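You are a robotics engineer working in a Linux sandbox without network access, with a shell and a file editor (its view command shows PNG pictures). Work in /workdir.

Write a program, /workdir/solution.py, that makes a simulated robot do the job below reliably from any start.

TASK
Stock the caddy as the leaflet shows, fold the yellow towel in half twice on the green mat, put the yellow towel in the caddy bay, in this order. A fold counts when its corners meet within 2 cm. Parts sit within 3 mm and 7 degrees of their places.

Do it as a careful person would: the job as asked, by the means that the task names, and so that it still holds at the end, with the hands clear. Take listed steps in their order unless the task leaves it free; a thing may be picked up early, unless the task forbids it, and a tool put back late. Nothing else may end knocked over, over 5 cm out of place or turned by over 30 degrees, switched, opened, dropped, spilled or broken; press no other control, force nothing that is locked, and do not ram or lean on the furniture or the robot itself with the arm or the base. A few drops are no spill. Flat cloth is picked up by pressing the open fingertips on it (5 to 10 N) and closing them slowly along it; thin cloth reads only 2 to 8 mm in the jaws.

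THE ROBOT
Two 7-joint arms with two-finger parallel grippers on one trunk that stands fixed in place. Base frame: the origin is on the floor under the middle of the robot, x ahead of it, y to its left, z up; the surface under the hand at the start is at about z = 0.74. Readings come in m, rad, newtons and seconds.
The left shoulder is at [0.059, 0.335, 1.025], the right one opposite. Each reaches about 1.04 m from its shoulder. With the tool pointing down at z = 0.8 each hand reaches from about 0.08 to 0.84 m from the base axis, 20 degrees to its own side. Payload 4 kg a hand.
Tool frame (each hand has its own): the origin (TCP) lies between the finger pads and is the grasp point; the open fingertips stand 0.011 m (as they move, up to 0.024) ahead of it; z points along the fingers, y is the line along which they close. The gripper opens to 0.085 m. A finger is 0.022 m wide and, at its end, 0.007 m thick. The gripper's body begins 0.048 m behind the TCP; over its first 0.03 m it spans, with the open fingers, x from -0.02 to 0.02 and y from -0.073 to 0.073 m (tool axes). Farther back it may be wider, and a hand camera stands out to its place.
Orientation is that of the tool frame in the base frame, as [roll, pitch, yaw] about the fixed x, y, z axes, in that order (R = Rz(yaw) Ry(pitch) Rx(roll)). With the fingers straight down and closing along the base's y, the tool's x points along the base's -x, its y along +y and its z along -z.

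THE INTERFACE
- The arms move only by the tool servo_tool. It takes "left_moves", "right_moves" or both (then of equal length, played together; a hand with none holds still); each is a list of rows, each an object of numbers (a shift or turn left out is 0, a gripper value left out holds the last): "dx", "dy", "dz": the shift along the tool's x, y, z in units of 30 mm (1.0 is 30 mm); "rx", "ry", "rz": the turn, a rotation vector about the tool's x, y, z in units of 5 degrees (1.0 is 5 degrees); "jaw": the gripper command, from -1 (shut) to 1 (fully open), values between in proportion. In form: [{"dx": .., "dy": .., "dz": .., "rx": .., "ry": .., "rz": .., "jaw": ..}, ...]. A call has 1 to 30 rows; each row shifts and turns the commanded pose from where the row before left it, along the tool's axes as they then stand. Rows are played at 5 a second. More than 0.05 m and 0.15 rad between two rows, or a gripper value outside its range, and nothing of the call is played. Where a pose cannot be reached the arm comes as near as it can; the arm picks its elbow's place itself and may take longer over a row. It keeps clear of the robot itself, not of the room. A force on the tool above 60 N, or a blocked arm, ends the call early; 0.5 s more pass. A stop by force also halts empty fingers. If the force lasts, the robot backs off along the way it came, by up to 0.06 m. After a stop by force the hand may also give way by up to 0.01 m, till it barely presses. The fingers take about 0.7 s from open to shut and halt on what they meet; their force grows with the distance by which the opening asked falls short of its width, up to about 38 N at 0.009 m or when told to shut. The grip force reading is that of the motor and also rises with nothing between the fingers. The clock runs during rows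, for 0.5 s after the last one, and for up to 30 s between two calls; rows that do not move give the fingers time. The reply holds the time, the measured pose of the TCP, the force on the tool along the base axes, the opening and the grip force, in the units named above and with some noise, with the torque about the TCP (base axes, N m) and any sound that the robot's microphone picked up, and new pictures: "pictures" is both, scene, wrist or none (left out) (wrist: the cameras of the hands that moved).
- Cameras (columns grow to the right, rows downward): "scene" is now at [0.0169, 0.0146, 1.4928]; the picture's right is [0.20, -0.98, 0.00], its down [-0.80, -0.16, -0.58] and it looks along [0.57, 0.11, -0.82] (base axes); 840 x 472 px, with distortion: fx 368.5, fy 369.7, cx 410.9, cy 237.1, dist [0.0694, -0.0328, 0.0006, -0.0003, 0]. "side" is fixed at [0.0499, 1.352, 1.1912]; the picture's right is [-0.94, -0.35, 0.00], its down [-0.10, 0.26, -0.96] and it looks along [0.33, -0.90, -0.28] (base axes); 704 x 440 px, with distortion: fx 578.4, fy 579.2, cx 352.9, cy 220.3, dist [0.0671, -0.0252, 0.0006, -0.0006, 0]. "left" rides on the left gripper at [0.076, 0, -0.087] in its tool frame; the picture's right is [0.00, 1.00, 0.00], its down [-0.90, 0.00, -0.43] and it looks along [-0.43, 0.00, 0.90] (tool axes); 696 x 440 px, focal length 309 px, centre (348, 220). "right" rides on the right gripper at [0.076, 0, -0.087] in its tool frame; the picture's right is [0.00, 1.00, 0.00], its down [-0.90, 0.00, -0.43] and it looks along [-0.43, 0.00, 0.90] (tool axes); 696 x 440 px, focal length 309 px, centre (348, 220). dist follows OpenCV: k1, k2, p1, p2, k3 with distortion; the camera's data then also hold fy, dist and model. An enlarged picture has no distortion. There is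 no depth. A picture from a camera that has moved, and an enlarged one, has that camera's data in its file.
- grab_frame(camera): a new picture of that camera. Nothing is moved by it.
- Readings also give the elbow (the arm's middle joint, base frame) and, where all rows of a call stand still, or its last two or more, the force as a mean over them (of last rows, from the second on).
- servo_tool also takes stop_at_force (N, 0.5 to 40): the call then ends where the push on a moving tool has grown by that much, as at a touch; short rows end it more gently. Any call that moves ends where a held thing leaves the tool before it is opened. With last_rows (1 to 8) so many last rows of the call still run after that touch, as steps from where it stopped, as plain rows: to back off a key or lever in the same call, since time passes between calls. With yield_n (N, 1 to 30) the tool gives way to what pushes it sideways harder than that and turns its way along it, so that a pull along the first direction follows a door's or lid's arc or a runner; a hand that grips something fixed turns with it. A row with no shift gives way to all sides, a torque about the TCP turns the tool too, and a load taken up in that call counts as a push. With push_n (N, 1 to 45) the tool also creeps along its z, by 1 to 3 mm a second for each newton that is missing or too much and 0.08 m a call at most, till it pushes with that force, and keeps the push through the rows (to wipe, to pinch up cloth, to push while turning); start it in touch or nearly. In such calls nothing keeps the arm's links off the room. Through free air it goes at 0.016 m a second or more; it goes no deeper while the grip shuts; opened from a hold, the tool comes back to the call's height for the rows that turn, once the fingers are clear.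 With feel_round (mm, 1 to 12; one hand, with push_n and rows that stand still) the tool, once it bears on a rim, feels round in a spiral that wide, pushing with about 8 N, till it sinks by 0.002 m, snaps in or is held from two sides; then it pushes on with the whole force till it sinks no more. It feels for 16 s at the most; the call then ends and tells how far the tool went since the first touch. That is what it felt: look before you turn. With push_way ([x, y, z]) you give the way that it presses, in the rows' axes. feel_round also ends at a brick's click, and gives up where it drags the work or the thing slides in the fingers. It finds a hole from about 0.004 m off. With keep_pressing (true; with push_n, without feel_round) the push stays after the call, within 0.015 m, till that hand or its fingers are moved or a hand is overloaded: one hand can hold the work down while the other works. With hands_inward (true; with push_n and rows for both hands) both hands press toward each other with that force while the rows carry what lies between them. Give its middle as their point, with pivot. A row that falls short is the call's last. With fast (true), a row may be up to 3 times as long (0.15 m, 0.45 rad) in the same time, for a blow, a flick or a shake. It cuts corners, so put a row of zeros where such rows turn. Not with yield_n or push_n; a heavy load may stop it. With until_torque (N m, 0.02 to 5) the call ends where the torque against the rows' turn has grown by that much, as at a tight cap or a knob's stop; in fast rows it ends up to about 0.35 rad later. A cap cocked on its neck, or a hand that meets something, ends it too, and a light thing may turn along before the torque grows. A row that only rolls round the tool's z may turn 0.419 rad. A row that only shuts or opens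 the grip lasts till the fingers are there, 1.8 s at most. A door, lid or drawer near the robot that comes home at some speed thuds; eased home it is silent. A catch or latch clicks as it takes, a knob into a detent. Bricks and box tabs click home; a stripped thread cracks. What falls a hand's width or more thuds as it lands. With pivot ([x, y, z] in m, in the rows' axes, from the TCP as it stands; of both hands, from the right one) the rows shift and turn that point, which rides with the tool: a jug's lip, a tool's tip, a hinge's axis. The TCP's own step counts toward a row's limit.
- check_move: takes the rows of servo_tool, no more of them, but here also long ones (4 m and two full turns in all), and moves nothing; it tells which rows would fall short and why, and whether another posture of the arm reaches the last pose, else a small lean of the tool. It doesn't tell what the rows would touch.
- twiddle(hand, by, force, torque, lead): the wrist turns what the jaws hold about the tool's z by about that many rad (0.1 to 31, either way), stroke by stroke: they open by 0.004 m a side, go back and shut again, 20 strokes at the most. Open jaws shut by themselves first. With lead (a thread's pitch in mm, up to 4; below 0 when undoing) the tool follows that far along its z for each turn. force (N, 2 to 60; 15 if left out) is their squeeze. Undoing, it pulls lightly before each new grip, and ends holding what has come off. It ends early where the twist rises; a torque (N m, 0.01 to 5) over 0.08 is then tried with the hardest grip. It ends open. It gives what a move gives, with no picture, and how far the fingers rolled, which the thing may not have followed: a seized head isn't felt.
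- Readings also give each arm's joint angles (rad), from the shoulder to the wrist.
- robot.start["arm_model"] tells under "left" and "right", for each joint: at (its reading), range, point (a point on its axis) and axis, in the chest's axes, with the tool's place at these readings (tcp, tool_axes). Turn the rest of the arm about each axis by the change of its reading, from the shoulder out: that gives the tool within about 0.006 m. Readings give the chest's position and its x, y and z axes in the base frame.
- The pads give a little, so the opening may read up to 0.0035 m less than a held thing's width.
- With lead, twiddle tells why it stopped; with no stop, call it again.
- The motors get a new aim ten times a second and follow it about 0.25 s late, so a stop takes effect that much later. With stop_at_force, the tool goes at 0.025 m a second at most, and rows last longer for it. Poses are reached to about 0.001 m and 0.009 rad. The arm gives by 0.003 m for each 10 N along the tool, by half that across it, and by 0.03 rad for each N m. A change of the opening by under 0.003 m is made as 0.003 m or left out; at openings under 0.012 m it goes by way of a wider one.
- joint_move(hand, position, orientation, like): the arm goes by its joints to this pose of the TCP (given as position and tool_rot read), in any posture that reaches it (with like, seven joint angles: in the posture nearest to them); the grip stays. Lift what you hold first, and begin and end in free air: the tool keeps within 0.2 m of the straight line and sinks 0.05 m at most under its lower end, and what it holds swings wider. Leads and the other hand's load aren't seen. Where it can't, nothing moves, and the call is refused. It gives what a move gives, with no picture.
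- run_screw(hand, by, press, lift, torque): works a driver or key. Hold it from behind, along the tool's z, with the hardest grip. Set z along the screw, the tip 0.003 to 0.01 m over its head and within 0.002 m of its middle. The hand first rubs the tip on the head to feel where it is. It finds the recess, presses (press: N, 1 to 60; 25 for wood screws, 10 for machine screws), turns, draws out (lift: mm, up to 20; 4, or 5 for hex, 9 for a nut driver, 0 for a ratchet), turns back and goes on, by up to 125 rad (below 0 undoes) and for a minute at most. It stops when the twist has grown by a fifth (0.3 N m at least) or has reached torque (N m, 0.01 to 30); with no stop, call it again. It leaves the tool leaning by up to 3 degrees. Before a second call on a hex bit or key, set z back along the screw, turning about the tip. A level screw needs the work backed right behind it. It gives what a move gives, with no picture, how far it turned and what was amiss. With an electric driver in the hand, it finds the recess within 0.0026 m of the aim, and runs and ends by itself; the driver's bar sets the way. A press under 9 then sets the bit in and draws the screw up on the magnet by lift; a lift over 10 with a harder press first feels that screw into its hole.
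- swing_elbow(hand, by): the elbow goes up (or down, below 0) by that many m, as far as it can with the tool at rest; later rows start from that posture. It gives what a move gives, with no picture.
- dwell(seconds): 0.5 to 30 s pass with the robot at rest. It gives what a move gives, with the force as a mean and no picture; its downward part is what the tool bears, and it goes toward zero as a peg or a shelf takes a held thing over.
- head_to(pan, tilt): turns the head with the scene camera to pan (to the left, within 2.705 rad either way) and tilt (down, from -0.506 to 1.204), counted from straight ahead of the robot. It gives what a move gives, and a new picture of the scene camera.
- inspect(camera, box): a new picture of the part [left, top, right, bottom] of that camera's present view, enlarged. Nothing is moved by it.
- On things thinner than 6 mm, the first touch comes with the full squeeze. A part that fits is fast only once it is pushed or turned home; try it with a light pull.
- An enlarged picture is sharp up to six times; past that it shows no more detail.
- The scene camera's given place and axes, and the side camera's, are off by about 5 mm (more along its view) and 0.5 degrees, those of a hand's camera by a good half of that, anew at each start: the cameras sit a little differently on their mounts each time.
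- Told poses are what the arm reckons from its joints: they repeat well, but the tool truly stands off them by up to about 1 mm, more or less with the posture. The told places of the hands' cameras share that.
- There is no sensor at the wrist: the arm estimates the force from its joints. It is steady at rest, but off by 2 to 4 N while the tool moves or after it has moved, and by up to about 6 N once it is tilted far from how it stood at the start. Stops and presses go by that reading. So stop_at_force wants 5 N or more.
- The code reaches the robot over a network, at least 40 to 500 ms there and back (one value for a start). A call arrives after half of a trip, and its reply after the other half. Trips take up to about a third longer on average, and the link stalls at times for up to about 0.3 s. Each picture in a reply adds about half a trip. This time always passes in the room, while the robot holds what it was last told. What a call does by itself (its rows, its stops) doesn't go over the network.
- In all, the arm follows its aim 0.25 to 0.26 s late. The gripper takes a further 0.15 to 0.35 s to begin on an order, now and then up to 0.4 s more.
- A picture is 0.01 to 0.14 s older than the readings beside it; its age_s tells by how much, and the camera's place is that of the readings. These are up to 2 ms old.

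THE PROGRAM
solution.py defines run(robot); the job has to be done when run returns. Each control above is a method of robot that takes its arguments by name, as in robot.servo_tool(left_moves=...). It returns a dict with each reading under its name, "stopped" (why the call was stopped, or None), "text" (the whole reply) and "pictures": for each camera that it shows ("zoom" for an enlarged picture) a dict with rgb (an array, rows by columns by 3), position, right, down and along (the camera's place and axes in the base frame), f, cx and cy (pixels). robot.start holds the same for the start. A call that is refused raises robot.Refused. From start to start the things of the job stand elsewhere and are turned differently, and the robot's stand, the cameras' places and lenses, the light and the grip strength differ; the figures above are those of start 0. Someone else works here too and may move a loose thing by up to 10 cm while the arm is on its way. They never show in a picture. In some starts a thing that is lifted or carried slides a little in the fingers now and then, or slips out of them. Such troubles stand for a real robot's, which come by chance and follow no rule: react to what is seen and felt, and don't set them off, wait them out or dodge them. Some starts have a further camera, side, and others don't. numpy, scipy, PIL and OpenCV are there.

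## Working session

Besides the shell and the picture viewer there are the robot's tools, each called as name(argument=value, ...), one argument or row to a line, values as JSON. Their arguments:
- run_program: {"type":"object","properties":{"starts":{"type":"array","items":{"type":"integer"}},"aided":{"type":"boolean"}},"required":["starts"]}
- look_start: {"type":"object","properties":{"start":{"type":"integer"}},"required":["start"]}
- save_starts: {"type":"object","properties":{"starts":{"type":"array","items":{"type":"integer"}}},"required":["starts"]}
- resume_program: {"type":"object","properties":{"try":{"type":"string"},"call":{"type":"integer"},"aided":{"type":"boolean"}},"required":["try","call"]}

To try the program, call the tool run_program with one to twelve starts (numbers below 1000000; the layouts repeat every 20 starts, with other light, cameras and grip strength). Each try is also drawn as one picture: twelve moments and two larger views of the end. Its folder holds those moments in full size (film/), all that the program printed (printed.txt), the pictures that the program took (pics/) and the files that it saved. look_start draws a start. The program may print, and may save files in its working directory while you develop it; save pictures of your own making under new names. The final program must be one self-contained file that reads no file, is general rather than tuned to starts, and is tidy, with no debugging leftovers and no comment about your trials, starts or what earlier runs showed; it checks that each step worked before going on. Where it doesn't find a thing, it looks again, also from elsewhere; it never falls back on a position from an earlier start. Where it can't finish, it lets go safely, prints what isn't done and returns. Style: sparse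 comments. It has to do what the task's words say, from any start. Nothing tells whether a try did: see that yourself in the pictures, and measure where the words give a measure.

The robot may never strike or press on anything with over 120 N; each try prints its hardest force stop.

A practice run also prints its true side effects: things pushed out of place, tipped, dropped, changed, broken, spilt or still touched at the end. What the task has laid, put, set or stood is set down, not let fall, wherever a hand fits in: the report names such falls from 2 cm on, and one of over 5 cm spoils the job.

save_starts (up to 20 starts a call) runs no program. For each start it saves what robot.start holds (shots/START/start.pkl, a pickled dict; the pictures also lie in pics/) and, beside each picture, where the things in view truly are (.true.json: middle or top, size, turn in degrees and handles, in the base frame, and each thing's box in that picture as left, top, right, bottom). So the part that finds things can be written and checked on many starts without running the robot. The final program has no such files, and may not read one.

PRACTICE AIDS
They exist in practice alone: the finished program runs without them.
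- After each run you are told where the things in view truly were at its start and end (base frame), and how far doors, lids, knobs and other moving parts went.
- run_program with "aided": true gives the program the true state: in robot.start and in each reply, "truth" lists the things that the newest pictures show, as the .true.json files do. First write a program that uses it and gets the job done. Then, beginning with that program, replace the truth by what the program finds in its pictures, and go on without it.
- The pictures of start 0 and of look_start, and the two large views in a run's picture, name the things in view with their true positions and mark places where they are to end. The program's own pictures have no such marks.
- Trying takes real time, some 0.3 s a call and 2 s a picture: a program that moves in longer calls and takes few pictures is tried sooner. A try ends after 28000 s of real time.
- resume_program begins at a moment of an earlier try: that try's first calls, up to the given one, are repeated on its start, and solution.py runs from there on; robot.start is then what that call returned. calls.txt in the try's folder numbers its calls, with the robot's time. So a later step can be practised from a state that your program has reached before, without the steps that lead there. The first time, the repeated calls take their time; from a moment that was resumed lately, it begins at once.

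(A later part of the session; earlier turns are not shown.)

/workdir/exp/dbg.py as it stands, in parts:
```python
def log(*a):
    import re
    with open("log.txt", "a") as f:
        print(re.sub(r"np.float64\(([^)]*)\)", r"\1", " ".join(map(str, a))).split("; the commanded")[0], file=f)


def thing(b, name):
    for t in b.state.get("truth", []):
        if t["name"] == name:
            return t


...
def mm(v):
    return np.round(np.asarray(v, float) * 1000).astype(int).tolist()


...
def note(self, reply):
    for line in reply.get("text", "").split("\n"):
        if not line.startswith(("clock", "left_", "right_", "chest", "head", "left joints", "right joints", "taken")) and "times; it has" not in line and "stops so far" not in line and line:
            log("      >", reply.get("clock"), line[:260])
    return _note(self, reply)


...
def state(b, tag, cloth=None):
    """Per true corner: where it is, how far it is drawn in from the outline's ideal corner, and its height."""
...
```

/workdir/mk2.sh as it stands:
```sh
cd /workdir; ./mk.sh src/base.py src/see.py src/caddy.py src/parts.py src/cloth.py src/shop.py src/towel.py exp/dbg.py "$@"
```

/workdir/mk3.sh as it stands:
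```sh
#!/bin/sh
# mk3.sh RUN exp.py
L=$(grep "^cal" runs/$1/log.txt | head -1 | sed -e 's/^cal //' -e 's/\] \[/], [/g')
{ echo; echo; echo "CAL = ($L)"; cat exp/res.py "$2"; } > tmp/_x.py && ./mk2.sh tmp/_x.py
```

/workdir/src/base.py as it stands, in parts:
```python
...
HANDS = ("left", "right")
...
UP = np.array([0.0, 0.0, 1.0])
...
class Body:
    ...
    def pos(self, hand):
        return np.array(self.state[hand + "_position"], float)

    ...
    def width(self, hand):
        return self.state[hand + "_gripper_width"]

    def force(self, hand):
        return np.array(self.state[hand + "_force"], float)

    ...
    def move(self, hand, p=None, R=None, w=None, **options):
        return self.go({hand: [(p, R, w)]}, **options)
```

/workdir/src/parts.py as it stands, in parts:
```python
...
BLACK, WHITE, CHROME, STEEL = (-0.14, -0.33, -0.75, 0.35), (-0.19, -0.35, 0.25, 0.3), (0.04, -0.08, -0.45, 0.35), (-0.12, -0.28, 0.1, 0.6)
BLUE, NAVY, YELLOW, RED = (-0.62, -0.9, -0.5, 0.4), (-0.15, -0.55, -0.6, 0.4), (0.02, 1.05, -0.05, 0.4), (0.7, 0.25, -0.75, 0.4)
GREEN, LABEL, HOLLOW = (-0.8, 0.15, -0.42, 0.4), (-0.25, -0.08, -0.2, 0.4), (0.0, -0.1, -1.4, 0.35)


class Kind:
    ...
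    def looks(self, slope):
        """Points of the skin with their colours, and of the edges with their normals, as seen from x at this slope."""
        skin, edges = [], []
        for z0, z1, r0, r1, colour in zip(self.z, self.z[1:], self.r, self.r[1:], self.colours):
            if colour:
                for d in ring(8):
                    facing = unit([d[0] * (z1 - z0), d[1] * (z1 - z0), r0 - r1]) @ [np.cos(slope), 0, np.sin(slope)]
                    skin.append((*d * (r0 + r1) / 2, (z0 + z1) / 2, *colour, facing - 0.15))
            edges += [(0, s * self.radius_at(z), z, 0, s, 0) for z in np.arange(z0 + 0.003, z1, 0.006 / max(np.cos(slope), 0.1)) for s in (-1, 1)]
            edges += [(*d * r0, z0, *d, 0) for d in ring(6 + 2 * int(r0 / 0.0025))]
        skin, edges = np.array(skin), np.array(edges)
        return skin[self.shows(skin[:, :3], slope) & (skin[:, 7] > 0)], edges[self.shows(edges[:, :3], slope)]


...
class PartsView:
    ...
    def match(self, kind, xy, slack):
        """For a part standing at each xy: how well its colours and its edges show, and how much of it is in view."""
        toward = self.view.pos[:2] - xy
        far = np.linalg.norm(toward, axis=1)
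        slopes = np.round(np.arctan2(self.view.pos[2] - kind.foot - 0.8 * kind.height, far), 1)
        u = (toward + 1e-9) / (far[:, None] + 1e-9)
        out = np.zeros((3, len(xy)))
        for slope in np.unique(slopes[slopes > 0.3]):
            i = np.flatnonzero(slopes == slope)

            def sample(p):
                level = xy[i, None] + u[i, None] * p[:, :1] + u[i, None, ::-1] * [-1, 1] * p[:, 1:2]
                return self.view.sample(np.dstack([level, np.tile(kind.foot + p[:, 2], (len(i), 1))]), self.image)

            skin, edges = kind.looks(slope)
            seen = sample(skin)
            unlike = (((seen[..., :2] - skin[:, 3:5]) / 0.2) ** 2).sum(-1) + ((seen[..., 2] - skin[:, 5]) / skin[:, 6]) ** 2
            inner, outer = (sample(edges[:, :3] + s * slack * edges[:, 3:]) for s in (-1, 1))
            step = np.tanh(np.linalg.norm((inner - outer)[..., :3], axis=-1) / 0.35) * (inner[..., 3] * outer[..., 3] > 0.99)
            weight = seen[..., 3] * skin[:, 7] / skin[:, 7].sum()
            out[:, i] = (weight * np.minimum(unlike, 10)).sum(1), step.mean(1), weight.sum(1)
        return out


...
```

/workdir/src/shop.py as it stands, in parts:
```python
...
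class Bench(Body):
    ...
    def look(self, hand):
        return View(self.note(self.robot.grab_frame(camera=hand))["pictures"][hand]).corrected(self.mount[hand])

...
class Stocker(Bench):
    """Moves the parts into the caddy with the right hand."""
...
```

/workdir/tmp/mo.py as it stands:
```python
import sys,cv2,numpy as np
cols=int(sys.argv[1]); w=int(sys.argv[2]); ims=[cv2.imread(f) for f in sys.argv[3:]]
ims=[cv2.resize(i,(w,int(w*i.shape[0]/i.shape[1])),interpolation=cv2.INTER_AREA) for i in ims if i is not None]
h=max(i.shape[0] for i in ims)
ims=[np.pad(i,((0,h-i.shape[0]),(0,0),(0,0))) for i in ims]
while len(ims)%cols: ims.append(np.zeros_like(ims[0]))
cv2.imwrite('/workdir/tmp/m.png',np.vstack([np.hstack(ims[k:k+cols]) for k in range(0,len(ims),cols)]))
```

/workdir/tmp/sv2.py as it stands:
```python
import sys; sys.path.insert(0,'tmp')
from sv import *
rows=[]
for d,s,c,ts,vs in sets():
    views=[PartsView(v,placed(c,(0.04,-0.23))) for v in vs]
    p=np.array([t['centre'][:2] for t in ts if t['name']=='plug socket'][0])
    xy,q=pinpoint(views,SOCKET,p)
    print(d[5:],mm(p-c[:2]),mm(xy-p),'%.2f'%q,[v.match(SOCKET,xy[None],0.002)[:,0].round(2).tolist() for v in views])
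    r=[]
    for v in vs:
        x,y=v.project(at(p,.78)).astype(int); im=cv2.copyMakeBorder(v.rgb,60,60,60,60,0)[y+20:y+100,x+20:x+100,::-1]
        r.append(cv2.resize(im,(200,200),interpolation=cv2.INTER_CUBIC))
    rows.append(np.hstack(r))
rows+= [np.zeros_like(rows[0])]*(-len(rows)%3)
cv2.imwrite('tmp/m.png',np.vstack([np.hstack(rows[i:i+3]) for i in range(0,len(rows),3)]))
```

View /workdir/tmp/m.png

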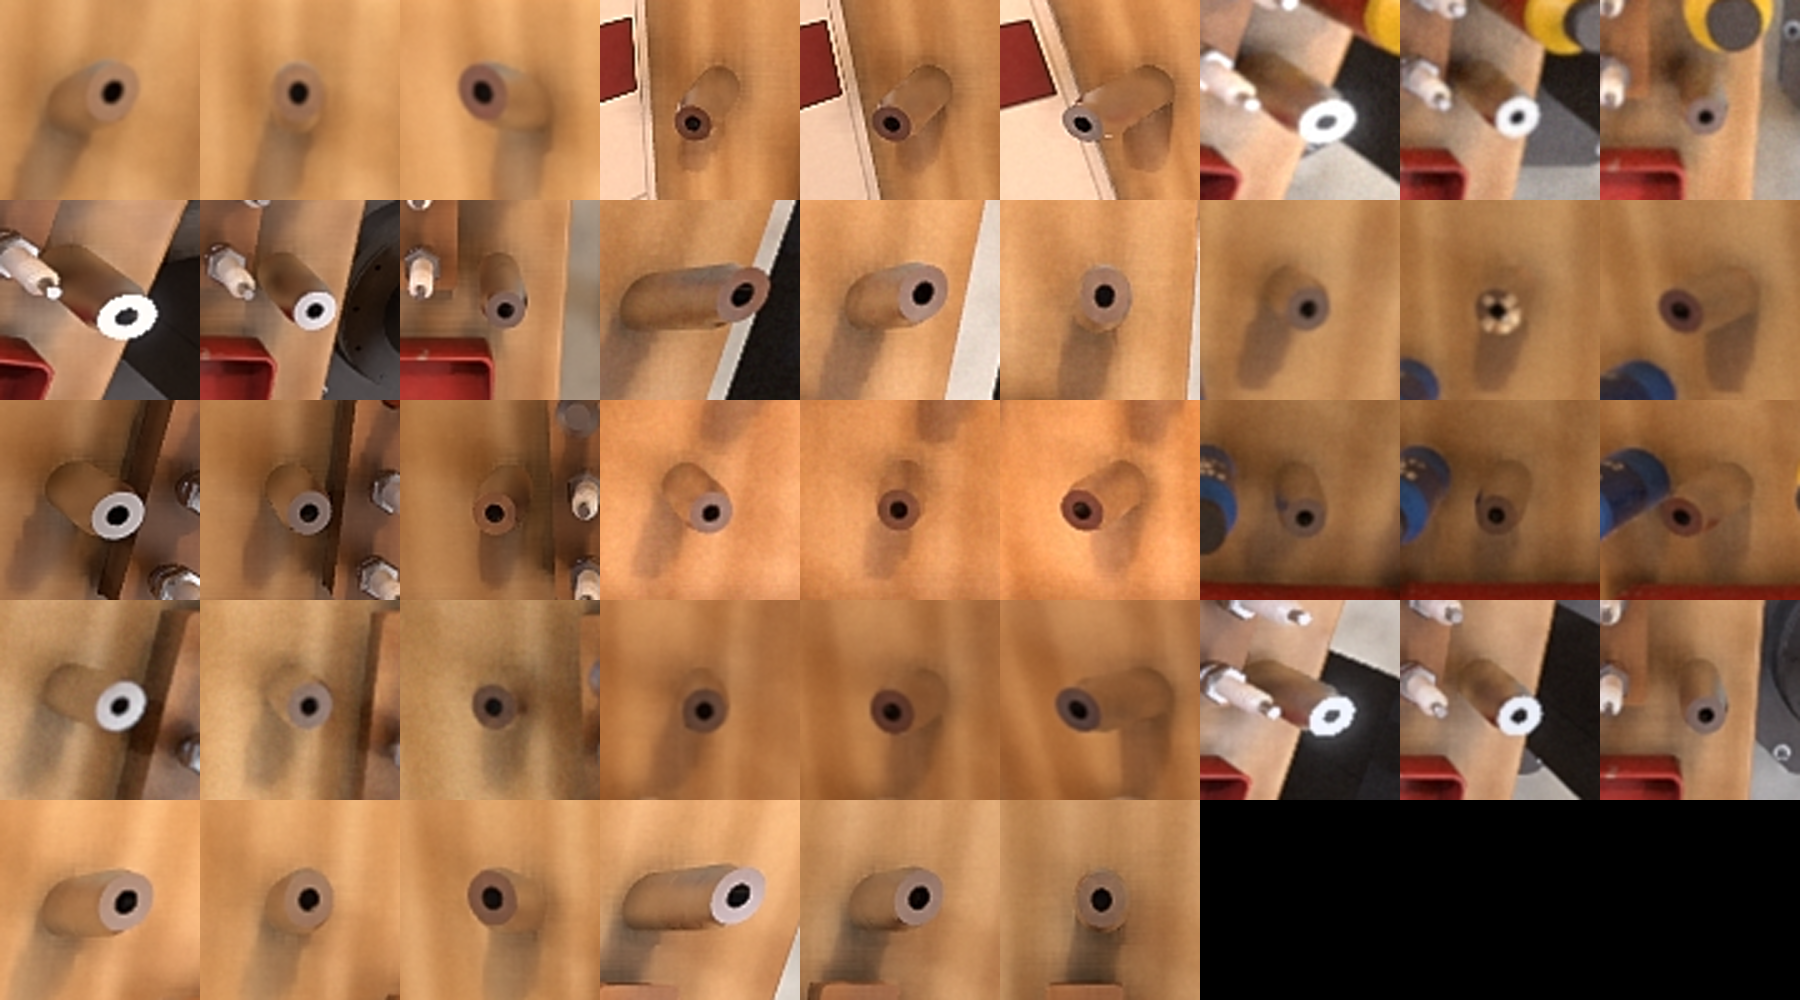

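```bash
cd /workdir && python3 - <<'E'
import re
p='src/parts.py'; s=open(p).read()
s=s.replace('''GREEN, LABEL, HOLLOW = (-0.8, 0.15, -0.42, 0.4), (-0.25, -0.08, -0.2, 0.4), (0.0, -0.1, -1.4, 0.35)
''','''GREEN, LABEL, HOLLOW = (-0.8, 0.15, -0.42, 0.4), (-0.25, -0.08, -0.2, 0.4), (0.0, -0.1, -1.4, 0.35)
IN_GLARE = {STEEL: (-0.3, -0.4, 0.55, 0.25), HOLLOW: (-0.3, -0.4, -0.6, 0.4)}
''')
s=s.replace("skin.append((*d * (r0 + r1) / 2, (z0 + z1) / 2, *colour, facing - 0.15))","skin.append((*d * (r0 + r1) / 2, (z0 + z1) / 2, facing - 0.15, *colour, *IN_GLARE.get(colour, colour)))")
s=s.replace("(skin[:, 7] > 0)","(skin[:, 3] > 0)")
s=s.replace('''            unlike = (((seen[..., :2] - skin[:, 3:5]) / 0.2) ** 2).sum(-1) + ((seen[..., 2] - skin[:, 5]) / skin[:, 6]) ** 2
''','''            unlike = [(((seen[..., :2] - c[:, :2]) / 0.2) ** 2).sum(-1) + ((seen[..., 2] - c[:, 2]) / c[:, 3]) ** 2 for c in (skin[:, 4:8], skin[:, 8:])]
''')
s=s.replace('''seen[..., 3] * skin[:, 7] / skin[:, 7].sum()''','''seen[..., 3] * skin[:, 3] / skin[:, 3].sum()''')
s=s.replace('''(weight * np.minimum(unlike, 10)).sum(1), step''','''(weight * np.minimum(unlike, 10)).sum(-1).min(0), step''')
open(p,'w').write(s)
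E
./mk2.sh exp/r4.py; python3 tmp/sv2.py; python3 tmp/sv.py
```

```text
020_start32 [10, -341] [2, -2] 0.19 [[1.38, 0.46, 1.0], [0.44, 0.49, 1.0], [0.93, 0.54, 1.0]]
020_start33 [218, -141] [-2, 5] 0.16 [[2.07, 0.52, 1.0], [1.24, 0.55, 1.0], [0.99, 0.55, 1.0]]
040_start0 [-166, -155] [0, 0] 0.30 [[0.8, 0.77, 1.0], [0.71, 0.8, 1.0], [0.89, 0.56, 1.0]]
040_start1 [-161, -153] [1, -3] 0.25 [[0.66, 0.82, 1.0], [2.79, 0.8, 1.0], [0.39, 0.56, 1.0]]
040_start10 [-154, -338] [0, -2] 0.32 [[0.37, 0.67, 1.0], [0.19, 0.6, 1.0], [0.27, 0.54, 1.0]]
040_start11 [86, -236] [-1, 0] 0.21 [[0.84, 0.54, 1.0], [1.12, 0.61, 1.0], [1.11, 0.61, 1.0]]
040_start2 [-68, -213] [1, 1] 0.29 [[0.87, 0.81, 1.0], [0.34, 0.71, 1.0], [1.0, 0.49, 1.0]]
040_start3 [49, -204] [1, -1] 0.24 [[0.39, 0.62, 1.0], [1.08, 0.58, 1.0], [1.36, 0.64, 1.0]]
040_start4 [80, -175] [1, 0] 0.21 [[0.44, 0.55, 1.0], [0.99, 0.55, 1.0], [1.52, 0.58, 1.0]]
040_start5 [-54, -247] [1, -1] 0.24 [[2.08, 0.8, 1.0], [0.39, 0.59, 1.0], [0.79, 0.56, 1.0]]
040_start6 [151, -244] [-1, 1] 0.24 [[0.76, 0.58, 1.0], [1.13, 0.58, 1.0], [0.62, 0.62, 1.0]]
040_start7 [-167, -160] [-1, 0] 0.32 [[0.84, 0.78, 1.0], [0.74, 0.8, 1.0], [0.56, 0.58, 1.0]]
040_start8 [-40, -330] [0, 0] 0.26 [[0.19, 0.56, 1.0], [0.28, 0.5, 1.0], [0.63, 0.52, 1.0]]
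040_start9 [-125, -325] [1, -1] 0.31 [[0.36, 0.69, 1.0], [0.17, 0.58, 1.0], [0.34, 0.53, 1.0]]
020_start32 8 8 grea 47 oil  21 oil  28 plug 18 spar 29 spar 29 stab 30 tire 28
020_start33 8 8 grea 50!!5 oil  42 oil  44 plug 16!!5 spar 27 spar 31 stab 31 tire 31
040_start0 8 8 grea 40 oil  35 oil  44 plug 30 spar 32 spar 36 stab 17 tire 32
040_start1 8 8 grea 53 oil  26 oil  42 plug 24 spar 38 spar 40 stab 31 tire 33
040_start10 8 8 grea 43 oil  38 oil  39 plug 31 spar 35 spar 35 stab 36 tire 33
040_start11 8 8 grea 37 oil  30 oil  43 plug 21 spar 30 spar 31 stab 12 tire 29
040_start2 8 8 grea 30 oil  23 oil  46 plug 29 spar 35 spar 35 stab 32 tire 30
040_start3 8 8 grea 33 oil  41 oil  44 plug 23 spar 31 spar 33 stab 24 tire 28
040_start4 8 8 grea 44 oil  32 oil  43 plug 20 spar 35 spar 36 stab 23 tire 31
040_start5 8 8 grea 48 oil  36 oil  37 plug 23 spar 32 spar 35 stab 26 tire 31
040_start6 8 8 grea 33 oil  37 oil  37 plug 23 spar 34 spar 35 stab 26 tire 34
040_start7 8 8 grea 40 oil  39 oil  45 plug 32 spar 34 spar 37 stab 36 tire 32
040_start8 8 8 grea 45 oil  25 oil  40 plug 26 spar 34 spar 36 stab 23 tire 30
040_start9 8 8 grea 36 oil  35 oil  41 plug 31 spar 35 spar 37 stab 40 tire 28
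```

```bash
cd /workdir && for d in runs/04[1-4]_*; do echo $d; head -8 $d/log.txt | cut -c1-260; done; ls exp | tr '\n' ' '; cat exp/res.py
```

```text
runs/041_start2
0 [604, -109, 145] [[593, -31, 16], [608, -36, 3], [616, -42, 6], [631, -45, 41]]
1 [587, -109, 133] [[579, -32, 3], [602, -32, 1], [616, -40, 1], [616, -30, 17]]
2 [570, -109, 121] [[578, -31, 1], [602, -33, 1], [616, -40, 2], [609, -29, 9]]
3 [553, -109, 109] [[577, -31, 1], [601, -33, 2], [615, -39, 5], [604, -28, 7]]
4 [530, -109, 85] [[577, -31, 1], [601, -33, 3], [614, -40, 8], [602, -29, 10]]
5 [508, -109, 60] [[577, -31, 1], [601, -33, 3], [614, -40, 8], [602, -28, 12]]
6 [486, -109, 36] [[577, -31, 1], [600, -33, 4], [612, -39, 9], [600, -28, 13]]
7 [456, -109, 14] [[567, -26, 1], [588, -26, 3], [588, -26, 10], [572, -17, 12]]
runs/042_start2
[[567, 240, 1], [579, 243, 7], [583, 238, 7], [580, 239, 9]]
   toe moved [3, -3]
   toe moved [4, 0]
01 low [32.8, 28.0] [440, 228, 8] [[567, 240, 1], [579, 243, 7], [583, 238, 7], [580, 239, 9]]
02 plough [32.8, 28.0] [442, 227, 2] [[567, 240, 1], [579, 243, 7], [583, 238, 7], [580, 239, 9]]
03 plough [26.9, 24.0] [444, 227, 3] [[567, 240, 1], [579, 243, 7], [583, 238, 7], [580, 239, 9]]
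04 plough [20.3, 19.5] [447, 227, 4] [[567, 240, 1], [579, 243, 7], [583, 238, 7], [579, 238, 9]]
05 plough [15.2, 14.1] [448, 228, 4] [[567, 240, 1], [579, 243, 7], [582, 238, 6], [576, 239, 9]]
runs/043_start2
{'depth': (0.026, 0.022), 'force': 10, 'drift': 0.0}
01 before [85.1, 40.8] [504, 245, 356] [[567, 240, 1], [579, 243, 7], [583, 238, 7], [580, 239, 9]] max 17
   toe moved [3, -3]
   toe moved [4, 0]
02 shut [3.5, 4.5] [457, 229, 6] [[567, 241, 1], [580, 243, 6], [584, 237, 7], [571, 244, 9]] max 18
03 up [3.5, 3.5] [455, 226, 22] [[567, 241, 1], [579, 242, 7], [583, 237, 7], [570, 243, 9]] max 18
04 hang [3.5, 3.5] [602, 224, 180] [[576, 234, 49], [596, 233, 42], [604, 232, 43], [605, 240, 68]] max 35
05 off [20.3, 19.5] [442, 224, 42] [[561, 241, 1], [573, 243, 8], [578, 237, 9], [559, 247, 11]] max 22
runs/044_start2
{'depth': (0.024, 0.02), 'force': 10, 'drift': 0.008}
01 before [85.1, 40.8] [504, 245, 356] [[567, 240, 1], [579, 243, 7], [583, 238, 7], [580, 239, 9]] max 17
   toe moved [3, -3]
   toe moved [4, 0]
02 shut [3.2, 2.4] [458, 226, 6] [[567, 240, 1], [582, 242, 5], [585, 237, 6], [578, 242, 8]] max 19
03 up [2.4, 1.9] [461, 226, 22] [[567, 240, 1], [582, 242, 6], [585, 237, 6], [578, 242, 9]] max 19
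04 hang [2.4, 1.9] [596, 225, 175] [[588, 234, 40], [604, 229, 25], [611, 227, 27], [610, 243, 49]] max 28
05 off [20.3, 20.0] [441, 224, 43] [[560, 232, 1], [588, 231, 4], [593, 227, 5], [574, 245, 5]] max 34
carry.py dbg.py e1.py e10.py e11.py e12.py e2.py e3.py e4.py e5.py e6.py e7.py e9.py g1.py i1.py i2.py i3.py i4.py i5.py p1.py p2.py points.json prim.py q1.py q2.py q3.py r1.py r2.py r3.py r4.py res.py res2.py s1.py s2.py s3.py s4.py s5.py s6.py t10.py t11.py t5.py t8.py t9.py u1.py u2.py u3.py u4.py u5.py u6.py u7.py u8.py u9.py v1.py v2.py v3.py v4.py v5.py v6.py v7.py v8.py w1.py w2.py w3.py 

def resumed(robot):
    b = Folder(robot)
    m, c, mat = CAL
    b.mount, b.caddy, b.mat = {h: np.array(x) for h, x in zip(HANDS, m)}, np.array(c), np.array(mat)
    b.stocked = list(range(8))
    b.dice, b.let_go_at, b.round = np.random.default_rng(0), [], 0
    for h in HANDS:
        if b.width(h) < 0.012:
            b.jaw[h] = -1.0
    return b


def C(b):
    return np.array(towel(b)["own_corners"])


def side_zoom(b, name, p, half=0.13):
    if not hasattr(b, "side"):
        b.side = View(b.robot.grab_frame(camera="side")["pictures"]["side"])
    px = b.side.project(p)
    k = half * b.side.K[0, 0] / norm(p - b.side.pos)
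    zoom(b, "side", name, [int(px[0] - k), int(px[1] - 0.62 * k), int(px[0] + k), int(px[1] + 0.62 * k)])
```

```bash
cd /workdir && cat > exp/x1.py <<'E'


def run(robot):
    b = Stocker(robot)
    m, c, mat = CAL
    b.mount, b.caddy, b.mat = {h: np.array(x) for h, x in zip(HANDS, m)}, np.array(c), np.array(mat)
    b.jaw["right"] = -1.0

    def tell(tag):
        v = b.look("right")
        cv2.imwrite("x_%s.jpg" % tag, v.rgb[:, :, ::-1])
        t = thing(b, "fuel stabilizer bottle")
        log(tag, b.state["clock"], mm(b.pos("right")), b.width("right"), b.state["right_grasp_force"], b.force("right"), t and (mm(t["centre"]), t["foot_top_z"], t["tilt"]))
    tell("0")
    b.move("right", b.pos("right") + 0.035 * UP, speed=0.08)
    tell("1")
    b.note(robot.dwell(seconds=1))
    tell("2")
    b.move("right", b.pos("right") - 0.04 * UP, speed=0.025, stop_at_force=7)
    tell("3")
E
./mk3.sh 040_start7 exp/x1.py
```

```text
(no output)
```

resume_program(
  try="040_start7",
  call=61,
  aided=true,
)

```text
start 7: the program ran to its end; ended at 135 s after 7 calls; force stops 0; side effects: caddy stabilizer is still touched; picture: runs/093_start7/film.png
truly, at the start (base frame, m): mix oil bottle middle [0.442, -0.335, 0.789], turned -63.0 degrees; mix oil bottle middle [0.577, -0.186, 0.789], turned -117.0 degrees; fuel stabilizer bottle middle [0.526, -0.339, 0.796], turned -91.0 degrees; grease jar middle [0.51, -0.231, 0.769], turned -170.0 degrees; plug socket middle [0.308, -0.17, 0.771], turned 0.0 degrees; long spark plug middle [0.36, -0.182, 0.787], turned 0.0 degrees; long spark plug middle [0.36, -0.23, 0.787], turned 0.0 degrees; tire gauge middle [0.36, -0.278, 0.808], turned 0.0 degrees; yellow towel middle [0.529, 0.277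, 0.76], its own corners [[0.533, 0.291, 0.743], [0.453, 0.226, 0.746], [0.455, 0.21, 0.757], [0.662, 0.313, 0.744]], 28% lying open; green mat top [0.5, 0.335, 0.742], turned -90.0 degrees; caddy bay top [0.419, -0.01, 0.744], turned -90.0 degrees; tractor caddy middle [0.475, -0.01, 0.757], turned -90.0 degrees; leaflet middle [0.828, -0.079, 0.873], turned -98.0 degrees
truly, at the end (base frame, m): mix oil bottle middle [0.602, 0.014, 0.793], turned -3.0 degrees; mix oil bottle middle [0.602, 0.073, 0.793], turned -108.0 degrees; fuel stabilizer bottle middle [0.528, -0.339, 0.796], turned -98.0 degrees; grease jar middle [0.51, -0.231, 0.769], turned -170.0 degrees; plug socket middle [0.308, -0.17, 0.771], turned 0.0 degrees; long spark plug middle [0.36, -0.182, 0.787], turned 0.0 degrees; long spark plug middle [0.36, -0.23, 0.787], turned 0.0 degrees; tire gauge middle [0.36, -0.278, 0.808], turned 0.0 degrees; yellow towel middle [0.529, 0.277, 0.76], its own corners [[0.533, 0.291, 0.743], [0.453, 0.226, 0.746], [0.455, 0.21, 0.757], [0.662, 0.313, 0.744]], 28% lying open; green mat top [0.5, 0.335, 0.742], turned -90.0 degrees; caddy bay top [0.419, -0.01, 0.744], turned -90.0 degrees; tractor caddy middle [0.475, -0.01, 0.757], turned -90.0 degrees; leaflet middle [0.828, -0.079, 0.873], turned -98.0 degrees; starter pawl box middle [0.4, 0.7, 0.75], turned 7.0 degrees
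```

```bash
cd /workdir && cat runs/093_start7/log.txt && python3 tmp/mo.py 4 480 runs/093_start7/x_*.jpg
```

```text
0 130.0 [526, -339, 812] 0.0421 37.4 [-0.3  0.3  0.7] ([526, -339, 796], [0.74, 0.852], 0)
1 131.5 [527, -339, 849] 0.0357 16.7 [ 0.9 -0.1 -0.1] ([528, -339, 796], [0.74, 0.852], 0)
2 133.3 [527, -340, 849] 0.0352 36.2 [0.4 0.  0.8] ([528, -339, 796], [0.74, 0.852], 0)
      > 134.7 stopped in row 2 (right hand): the force on the tool changed by as much as was asked
3 134.7 [527, -340, 850] 0.0345 33.9 [0.6 0.1 1.1] ([528, -339, 796], [0.74, 0.852], 0)
```

View /workdir/tmp/m.png

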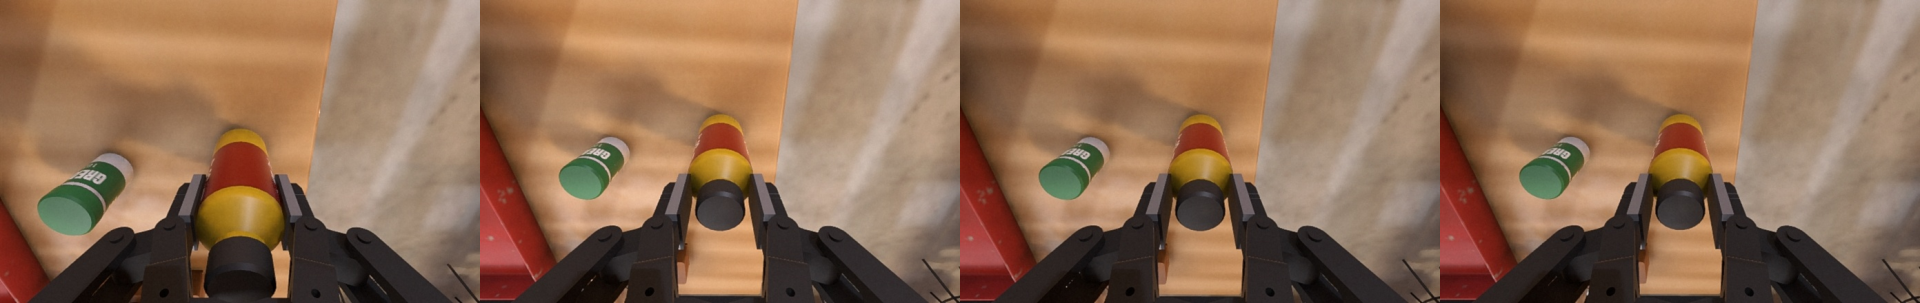

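```bash
cd /workdir && sed -n 1,14p runs/019_start20/log.txt | cut -c1-170; for s in 20 21 22 23 24 25 26 27 28 29 30 31; do echo -n "$s: "; grep -E "^(shut|up|over|in|down)" runs/019_start$s/log.txt | sed -E 's/^([a-z]+) .*\(\[(-?[0-9]+), (-?[0-9]+), (-?[0-9]+)\], .tilt., ([0-9]+).*/\1 \4 \5/' | awk '{ if($1=="shut") printf " |"; printf " %s", $2; if($3>2) printf "(t%s)",$3}'; echo; done; grep -h "  in " runs/040_*/log.txt runs/020_*/log.txt | awk '{print $4}' | sort | uniq -c
```

```text
== 0 oil lean 0.2 yaws [190. 210.] gaps [53, 105]
at 46.9  [643, -261, 802] F [-0.2, 1.1, -0.6] w 0.0541 ([-2, -1, 13], 'tilt', 0, 'yaw', -168.0, 0.74)
shut 49.0  [643, -261, 802] F [-0.2, 0.8, 0.0] w 0.0355 ([-3, 0, 13], 'tilt', 0, 'yaw', -168.0, 0.74)
up 51.0  [643, -260, 952] F [1.2, 0.6, -2.1] w 0.0355 ([-2, 0, 13], 'tilt', 0, 'yaw', -169.0, 0.889)
over 55.2  [698, 70, 844] F [0.1, 1.3, -0.1] w 0.0355 ([-2, 0, 13], 'tilt', 0, 'yaw', -149.0, 0.782)
in 57.8  [699, 70, 807] F [4.1, 2.5, 0.6] w 0.0355 ([-2, -1, 13], 'tilt', 0, 'yaw', -149.0, 0.745)
left at [126, 82] [0.744, 0.842] tilt 0 yaw -149.0 caddy [-2, -1, 0] -90.0
== 1 oil lean 0.1 yaws [190. 240.] gaps [28, 19]
at 66.6  [757, -240, 802] F [0.2, 1.3, 0.7] w 0.0541 ([-2, -1, 12], 'tilt', 0, 'yaw', 22.0, 0.74)
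shut 69.0  [757, -241, 802] F [0.0, 1.8, 0.2] w 0.0355 ([-2, 0, 13], 'tilt', 0, 'yaw', 21.0, 0.74)
up 71.0  [756, -239, 952] F [0.8, 0.6, -1.4] w 0.0355 ([-1, 0, 12], 'tilt', 2, 'yaw', 22.0, 0.889)
over 74.5  [696, 10, 845] F [-0.6, 0.7, 0.3] w 0.0355 ([-2, 0, 13], 'tilt', 0, 'yaw', 71.0, 0.783)
      > 76.7 stopped in row 6 (right hand): the force on the tool changed by as much as was asked; the commanded pose now lies on the row's line, as far along as the tool
in 76.7 stopped in row 6 (right hand): the force on the tool changed [698, 11, 826] F [0.5, 2.2, -2.7] w 0.0355 ([-1, 0, 12], 'tilt', 0, 'yaw', 71.0, 0.765)
20:  | 13 13 13 13 | 13 12 13 12 | 16 16 22 22 | 31 32 32 31 | 29 29 29 29 | 27 28 28 29 | 32 32 32 32 | 31 32 32 31
21:  | 13 13 13 13 | 13 13 14 13 | 16 16(t7) 16 16 | 31 31 32 31 | 29 29 29 29 | 28 28 29 28 | 31 32 32 31 | 33 33 32 33
22:  | 14 13 13 14 | 12 12 12 12 | 16 16 16 16 | 31 31 31 32 | 29 29 30 30 | 28 28 29 29 | 32 32 32 31 | 31 32 31 31
23:  | 14 14 14 14 | 13 13 13 13 | 15 15 15 15 | 31 31 31 31 | 30 29 30 30 | 29 30 30 29 | 32 32 32 32 | 32 32 33 32
24:  | 13 13 13 13 | 13 13 12 13 | 15 15 15 16 | 31 31 32 32 | 29 29 29 30 | 29 29 28 29 | 32 32 33 32 | 32 31 32 32
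25:  | 14 14 14 13(t4) | 14 171(t90) 86(t90) 47(t90) | 15 14 15 15 | 31 32 32 32 | 29 29 29 29 | 28 28 28 28 | 32 32 32 32 | 32 32 33 33
26:  | 13 13 13 13 | 14 14 13 13 | 15 15 16 15 | 31 31 30 31 | 29 30 29 29 | 28 29 29 28 | 32 31 32 31 | 32 32 32 32
27:  | 13 12 12 13 | 13 13 13 13 | 16 16 16 16 | 31 32 31 31 | 29 29 29 28 | 29 29 30 30 | 32 32 32 33 | 32 32 31 31
28:  | 13 13 14 13 | 12 13 12 12 | 16 16 16 16 | 31 31 31 31 | 29 32 31 32 | 28 31 31 32 | 31 31 31 31 | 31 31 31 31
29:  | 13 12 13 13 | 13 12 12 12 | 16 16 16 16 | 31 31 31 32 | 29 29 29 28 | 29 29 29 29 | 32 32 32 32 | 32 32 32 32
30:  | 13 13 14 13 | 13 13 13 13 | 16 16 16 16 | 31 32 32 32 | 29 29 29 30 | 28 27 28 28 | 32 32 32 32 | 32 33 33 33
31:  | 13 13 13 13 | 13 13 14 13 | 17 17 18 16 | 32 32 32 32 | 29 29 29 29 | 28 28 29 28 | 32 33 32 32 | 31 31 32 31
      8 -1]
     69 0]
     25 1]
      1 2]
```

```bash
cd /workdir && sed -n 1,18p runs/019_start25/log.txt | cut -c1-260; sed -n 28,44p runs/019_start25/calls.txt; ls runs/019_start25/pics | grep png | sed -n 10,20p; grep -n "def run" -A75 runs/019_start25/solution.py | grep -n -i "up\b\|0.15\|speed" | head
```

```text
== 0 oil lean 0 yaws [180. 200.] gaps [32, 80]
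at 38.9  [640, -379, 803] F [-0.4, 1.0, 0.2] w 0.0544 ([0, 0, 14], 'tilt', 0, 'yaw', -80.0, 0.74)
shut 40.3  [640, -379, 803] F [-1.0, 1.0, -1.2] w 0.0355 ([0, 0, 14], 'tilt', 0, 'yaw', -80.0, 0.74)
up 42.1  [640, -380, 952] F [-0.1, 1.6, -2.0] w 0.0355 ([0, 0, 14], 'tilt', 0, 'yaw', -80.0, 0.889)
over 45.4  [597, -130, 844] F [-0.2, 0.6, -0.4] w 0.0355 ([0, 1, 14], 'tilt', 0, 'yaw', -60.0, 0.781)
      > 47.1 stopped in row 5 (right hand): the force on the tool changed by as much as was asked; the commanded pose now lies on the row's line, as far along as the tool got
in 47.1 stopped in row 5 (right hand): the force on the tool changed [597, -130, 832] F [0.0, 0.2, -1.4] w 0.0355 ([0, 0, 13], 'tilt', 4, 'yaw', -60.0, 0.769)
left at [252, 59] [0.737, 0.778] tilt 90 yaw -17.0 caddy [0, 0, 0] -90.0
== 1 oil lean 0 yaws [170. 240.] gaps [22, 16]
at 54.1  [654, -512, 803] F [-0.1, -0.3, 0.4] w 0.0541 ([-1, -1, 14], 'tilt', 0, 'yaw', 44.0, 0.74)
shut 55.3  [653, -512, 803] F [-0.9, 0.0, -0.4] w 0.0358 ([0, 0, 14], 'tilt', 0, 'yaw', 44.0, 0.74)
      > 57.0 stopped in row 6 (right hand): the held thing left the tool; the commanded pose is now the measured one
up 57.0 stopped in row 6 (right hand): the held thing left the tool; [653, -511, 929] F [-1.3, 1.2, -0.1] w 0.0 ([52, 37, 171], 'tilt', 90, 'yaw', 46.0, 0.739)
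over 60.7  [598, -188, 844] F [0.6, -1.5, 0.8] w 0.0 ([97, 93, 86], 'tilt', 90, 'yaw', -17.0, 0.737)
in 63.0  [596, -189, 805] F [-1.1, 0.9, 0.5] w 0.0 ([98, 94, 47], 'tilt', 90, 'yaw', -17.0, 0.737)
left at [252, 59] [0.737, 0.778] tilt 90 yaw -17.0 caddy [0, 0, 0] -90.0
== 2 stab lean 0 yaws [170. 240.] gaps [108, 17]
at 71.4  [558, -399, 810] F [-0.9, 0.5, -1.1] w 0.0602 ([1, -1, 15], 'tilt', 0, 'yaw', 6.0, 0.74)
28 49.6 s servo_tool
29 52.2 s servo_tool
30 52.3 s grab_frame
31 54.1 s servo_tool
32 55.3 s servo_tool
33 57.0 s servo_tool
34 60.7 s servo_tool
35 63.0 s servo_tool
36 64.6 s servo_tool
37 66.2 s servo_tool
38 69.6 s servo_tool
39 69.7 s grab_frame
40 71.4 s servo_tool
41 74.1 s servo_tool
42 75.9 s servo_tool
43 79.2 s servo_tool
44 81.1 s servo_tool
018_right.png
021_right.png
023_right.png
024_scene.png
026_right.png
030_right.png
031_right.png
035_right.png
038_right.png
041_right.png
042_right.png
9:559-        b.go({other: [(park[other], reaching(other, park[other], outward(other, park[other]) + np.pi), 0.085)]}, speed=0.24)
11:561-            b.move(h, *eye_pose(h, block, o + dy, d), 0.085, speed=0.24)
15:565-        b.move("right", *eye_pose("right", area, yaw, 0.3, 0.06, lean), speed=0.24)
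43:593-        b.move("right", hover, reaching("right", hover, *yaw_lean(R0)), 0.07, speed=0.24)
49:599-        b.go({"right": [(p0 - 0.07 * R0[:, 2], R0, w), (p0,)]}, speed=0.12)
54:604-        b.go({"right": [(p0 + 0.05 * UP,), (at(p0, top), reaching("right", at(p0, top), *yaw_lean(R0)))]}, speed=0.15, pictures="wrist")
55:605-        status(b, "up", name, b.pos("right"))
58:608-        b.go({"right": [(at(hole, top), reaching("right", at(hole, top), *yaw_lean(R1))), (at(hole, BLOCK + grip + 0.008), R1)]}, speed=0.15, pictures="wrist")
60:610-        b.move("right", at(hole, FLOOR + grip - 0.001), speed=0.025, stop_at_force=7)
63:613-        up = at(hole, 0.93) - 0.08 * at(R1[:2, 2], 0)
```

```bash
cd /workdir && cp src/towel.py towel_v092.py.bak && cp src/shop.py shop_v092.py.bak && sed -n 262,286p src/towel.py && cat exp/s5.py | head -40; grep -h "holes {}" -B5 runs/040_*/log.txt | grep "^==" | cut -c1-30
```

```text
        stops = ((start, 0.46), (start, 0.42), (start + 0.36 * way, 0.07), (start + 0.42 * way, 0.01))
        path = [posture("left", xy, height, bearing(way) + np.pi / 2, posts) for xy, height in stops]
        self.go({"left": [posture("left", self.fingertips("left"), height, grip.yaw, posts) for height in (0.15, 0.36)] + path[:1]})
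        self.go({"left": path[1:]}, speed=0.12)
        self.let_go({"left": way}, 0.03, 0.02)

    def pair_grips(self, cloth, i, j, on_top):
        """The best grips at these two points of the outline and the way to lay the towel out from them, with their cost."""
        best = (np.inf, None, None)
        for ends, way in (((i, j), X), ((j, i), -X)):
            swing = wrap(np.pi / 2 - bearing(cloth.rim[ends[0]] - cloth.rim[ends[1]]))
            if abs(swing) < 2.0:
                closing = left_of(cloth.rim[j] - cloth.rim[i])
                grips, cost = best_pair(*(tip_grips(cloth, k, closing, 1.6, on_top(k), h, self.posts(), swing) for h, k in zip(HANDS, ends)))
                best = min(best, (0.04 * cost + 0.005 * abs(swing) + 0.025 * (way[0] < 0), grips, way), key=lambda b: b[0])
        return best

    def choose_pair(self, cloth):
        """Grips at two points that likely lie on one edge of the towel, the way to lay it, and whether these are its corners."""
        like = dict(cloth.tips())
        pairs = [(i, j) for i in like for j in like if i != j]
        for i in [i for i in like if like[i] > 0.2]:
            after, before = cloth.legs(i)
            pairs += [(i, after), (before, i)]
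        options = []


def run(robot):
    b = resumed(robot)
    b.dice, b.let_go_at, b.laid, b.ironed = np.random.default_rng(0), [], X, []
    b.folds = b.flips = b.tries = b.unfoldings = b.refusals = b.round = 0
    if b.key.startswith('065'):
        b.first_fold(b.survey_towel())
    b.folds, b.round = 1, 1
    cloth = b.survey_towel()
    progress(b, cloth)
    b.second_fold(cloth)
    b.folds, b.round = 2, 2
    cloth = b.survey_towel()
    progress(b, cloth)
    b.check_square(cloth, b.view, 0.1, 1)
    if true_gap(b, 2) < 0.035:
        b.carry(cloth)
        b.lies_in_bay()
== 7 spark plug 189.1 [[-170.0
== 7 spark plug 183.0 [[-170.0
== 7 spark plug 183.1 [[-170.0
== 7 spark plug 190.1 [[-170.0
== 7 spark plug 186.7 [[-170.0
== 7 spark plug 204.3 [[-170.0
```

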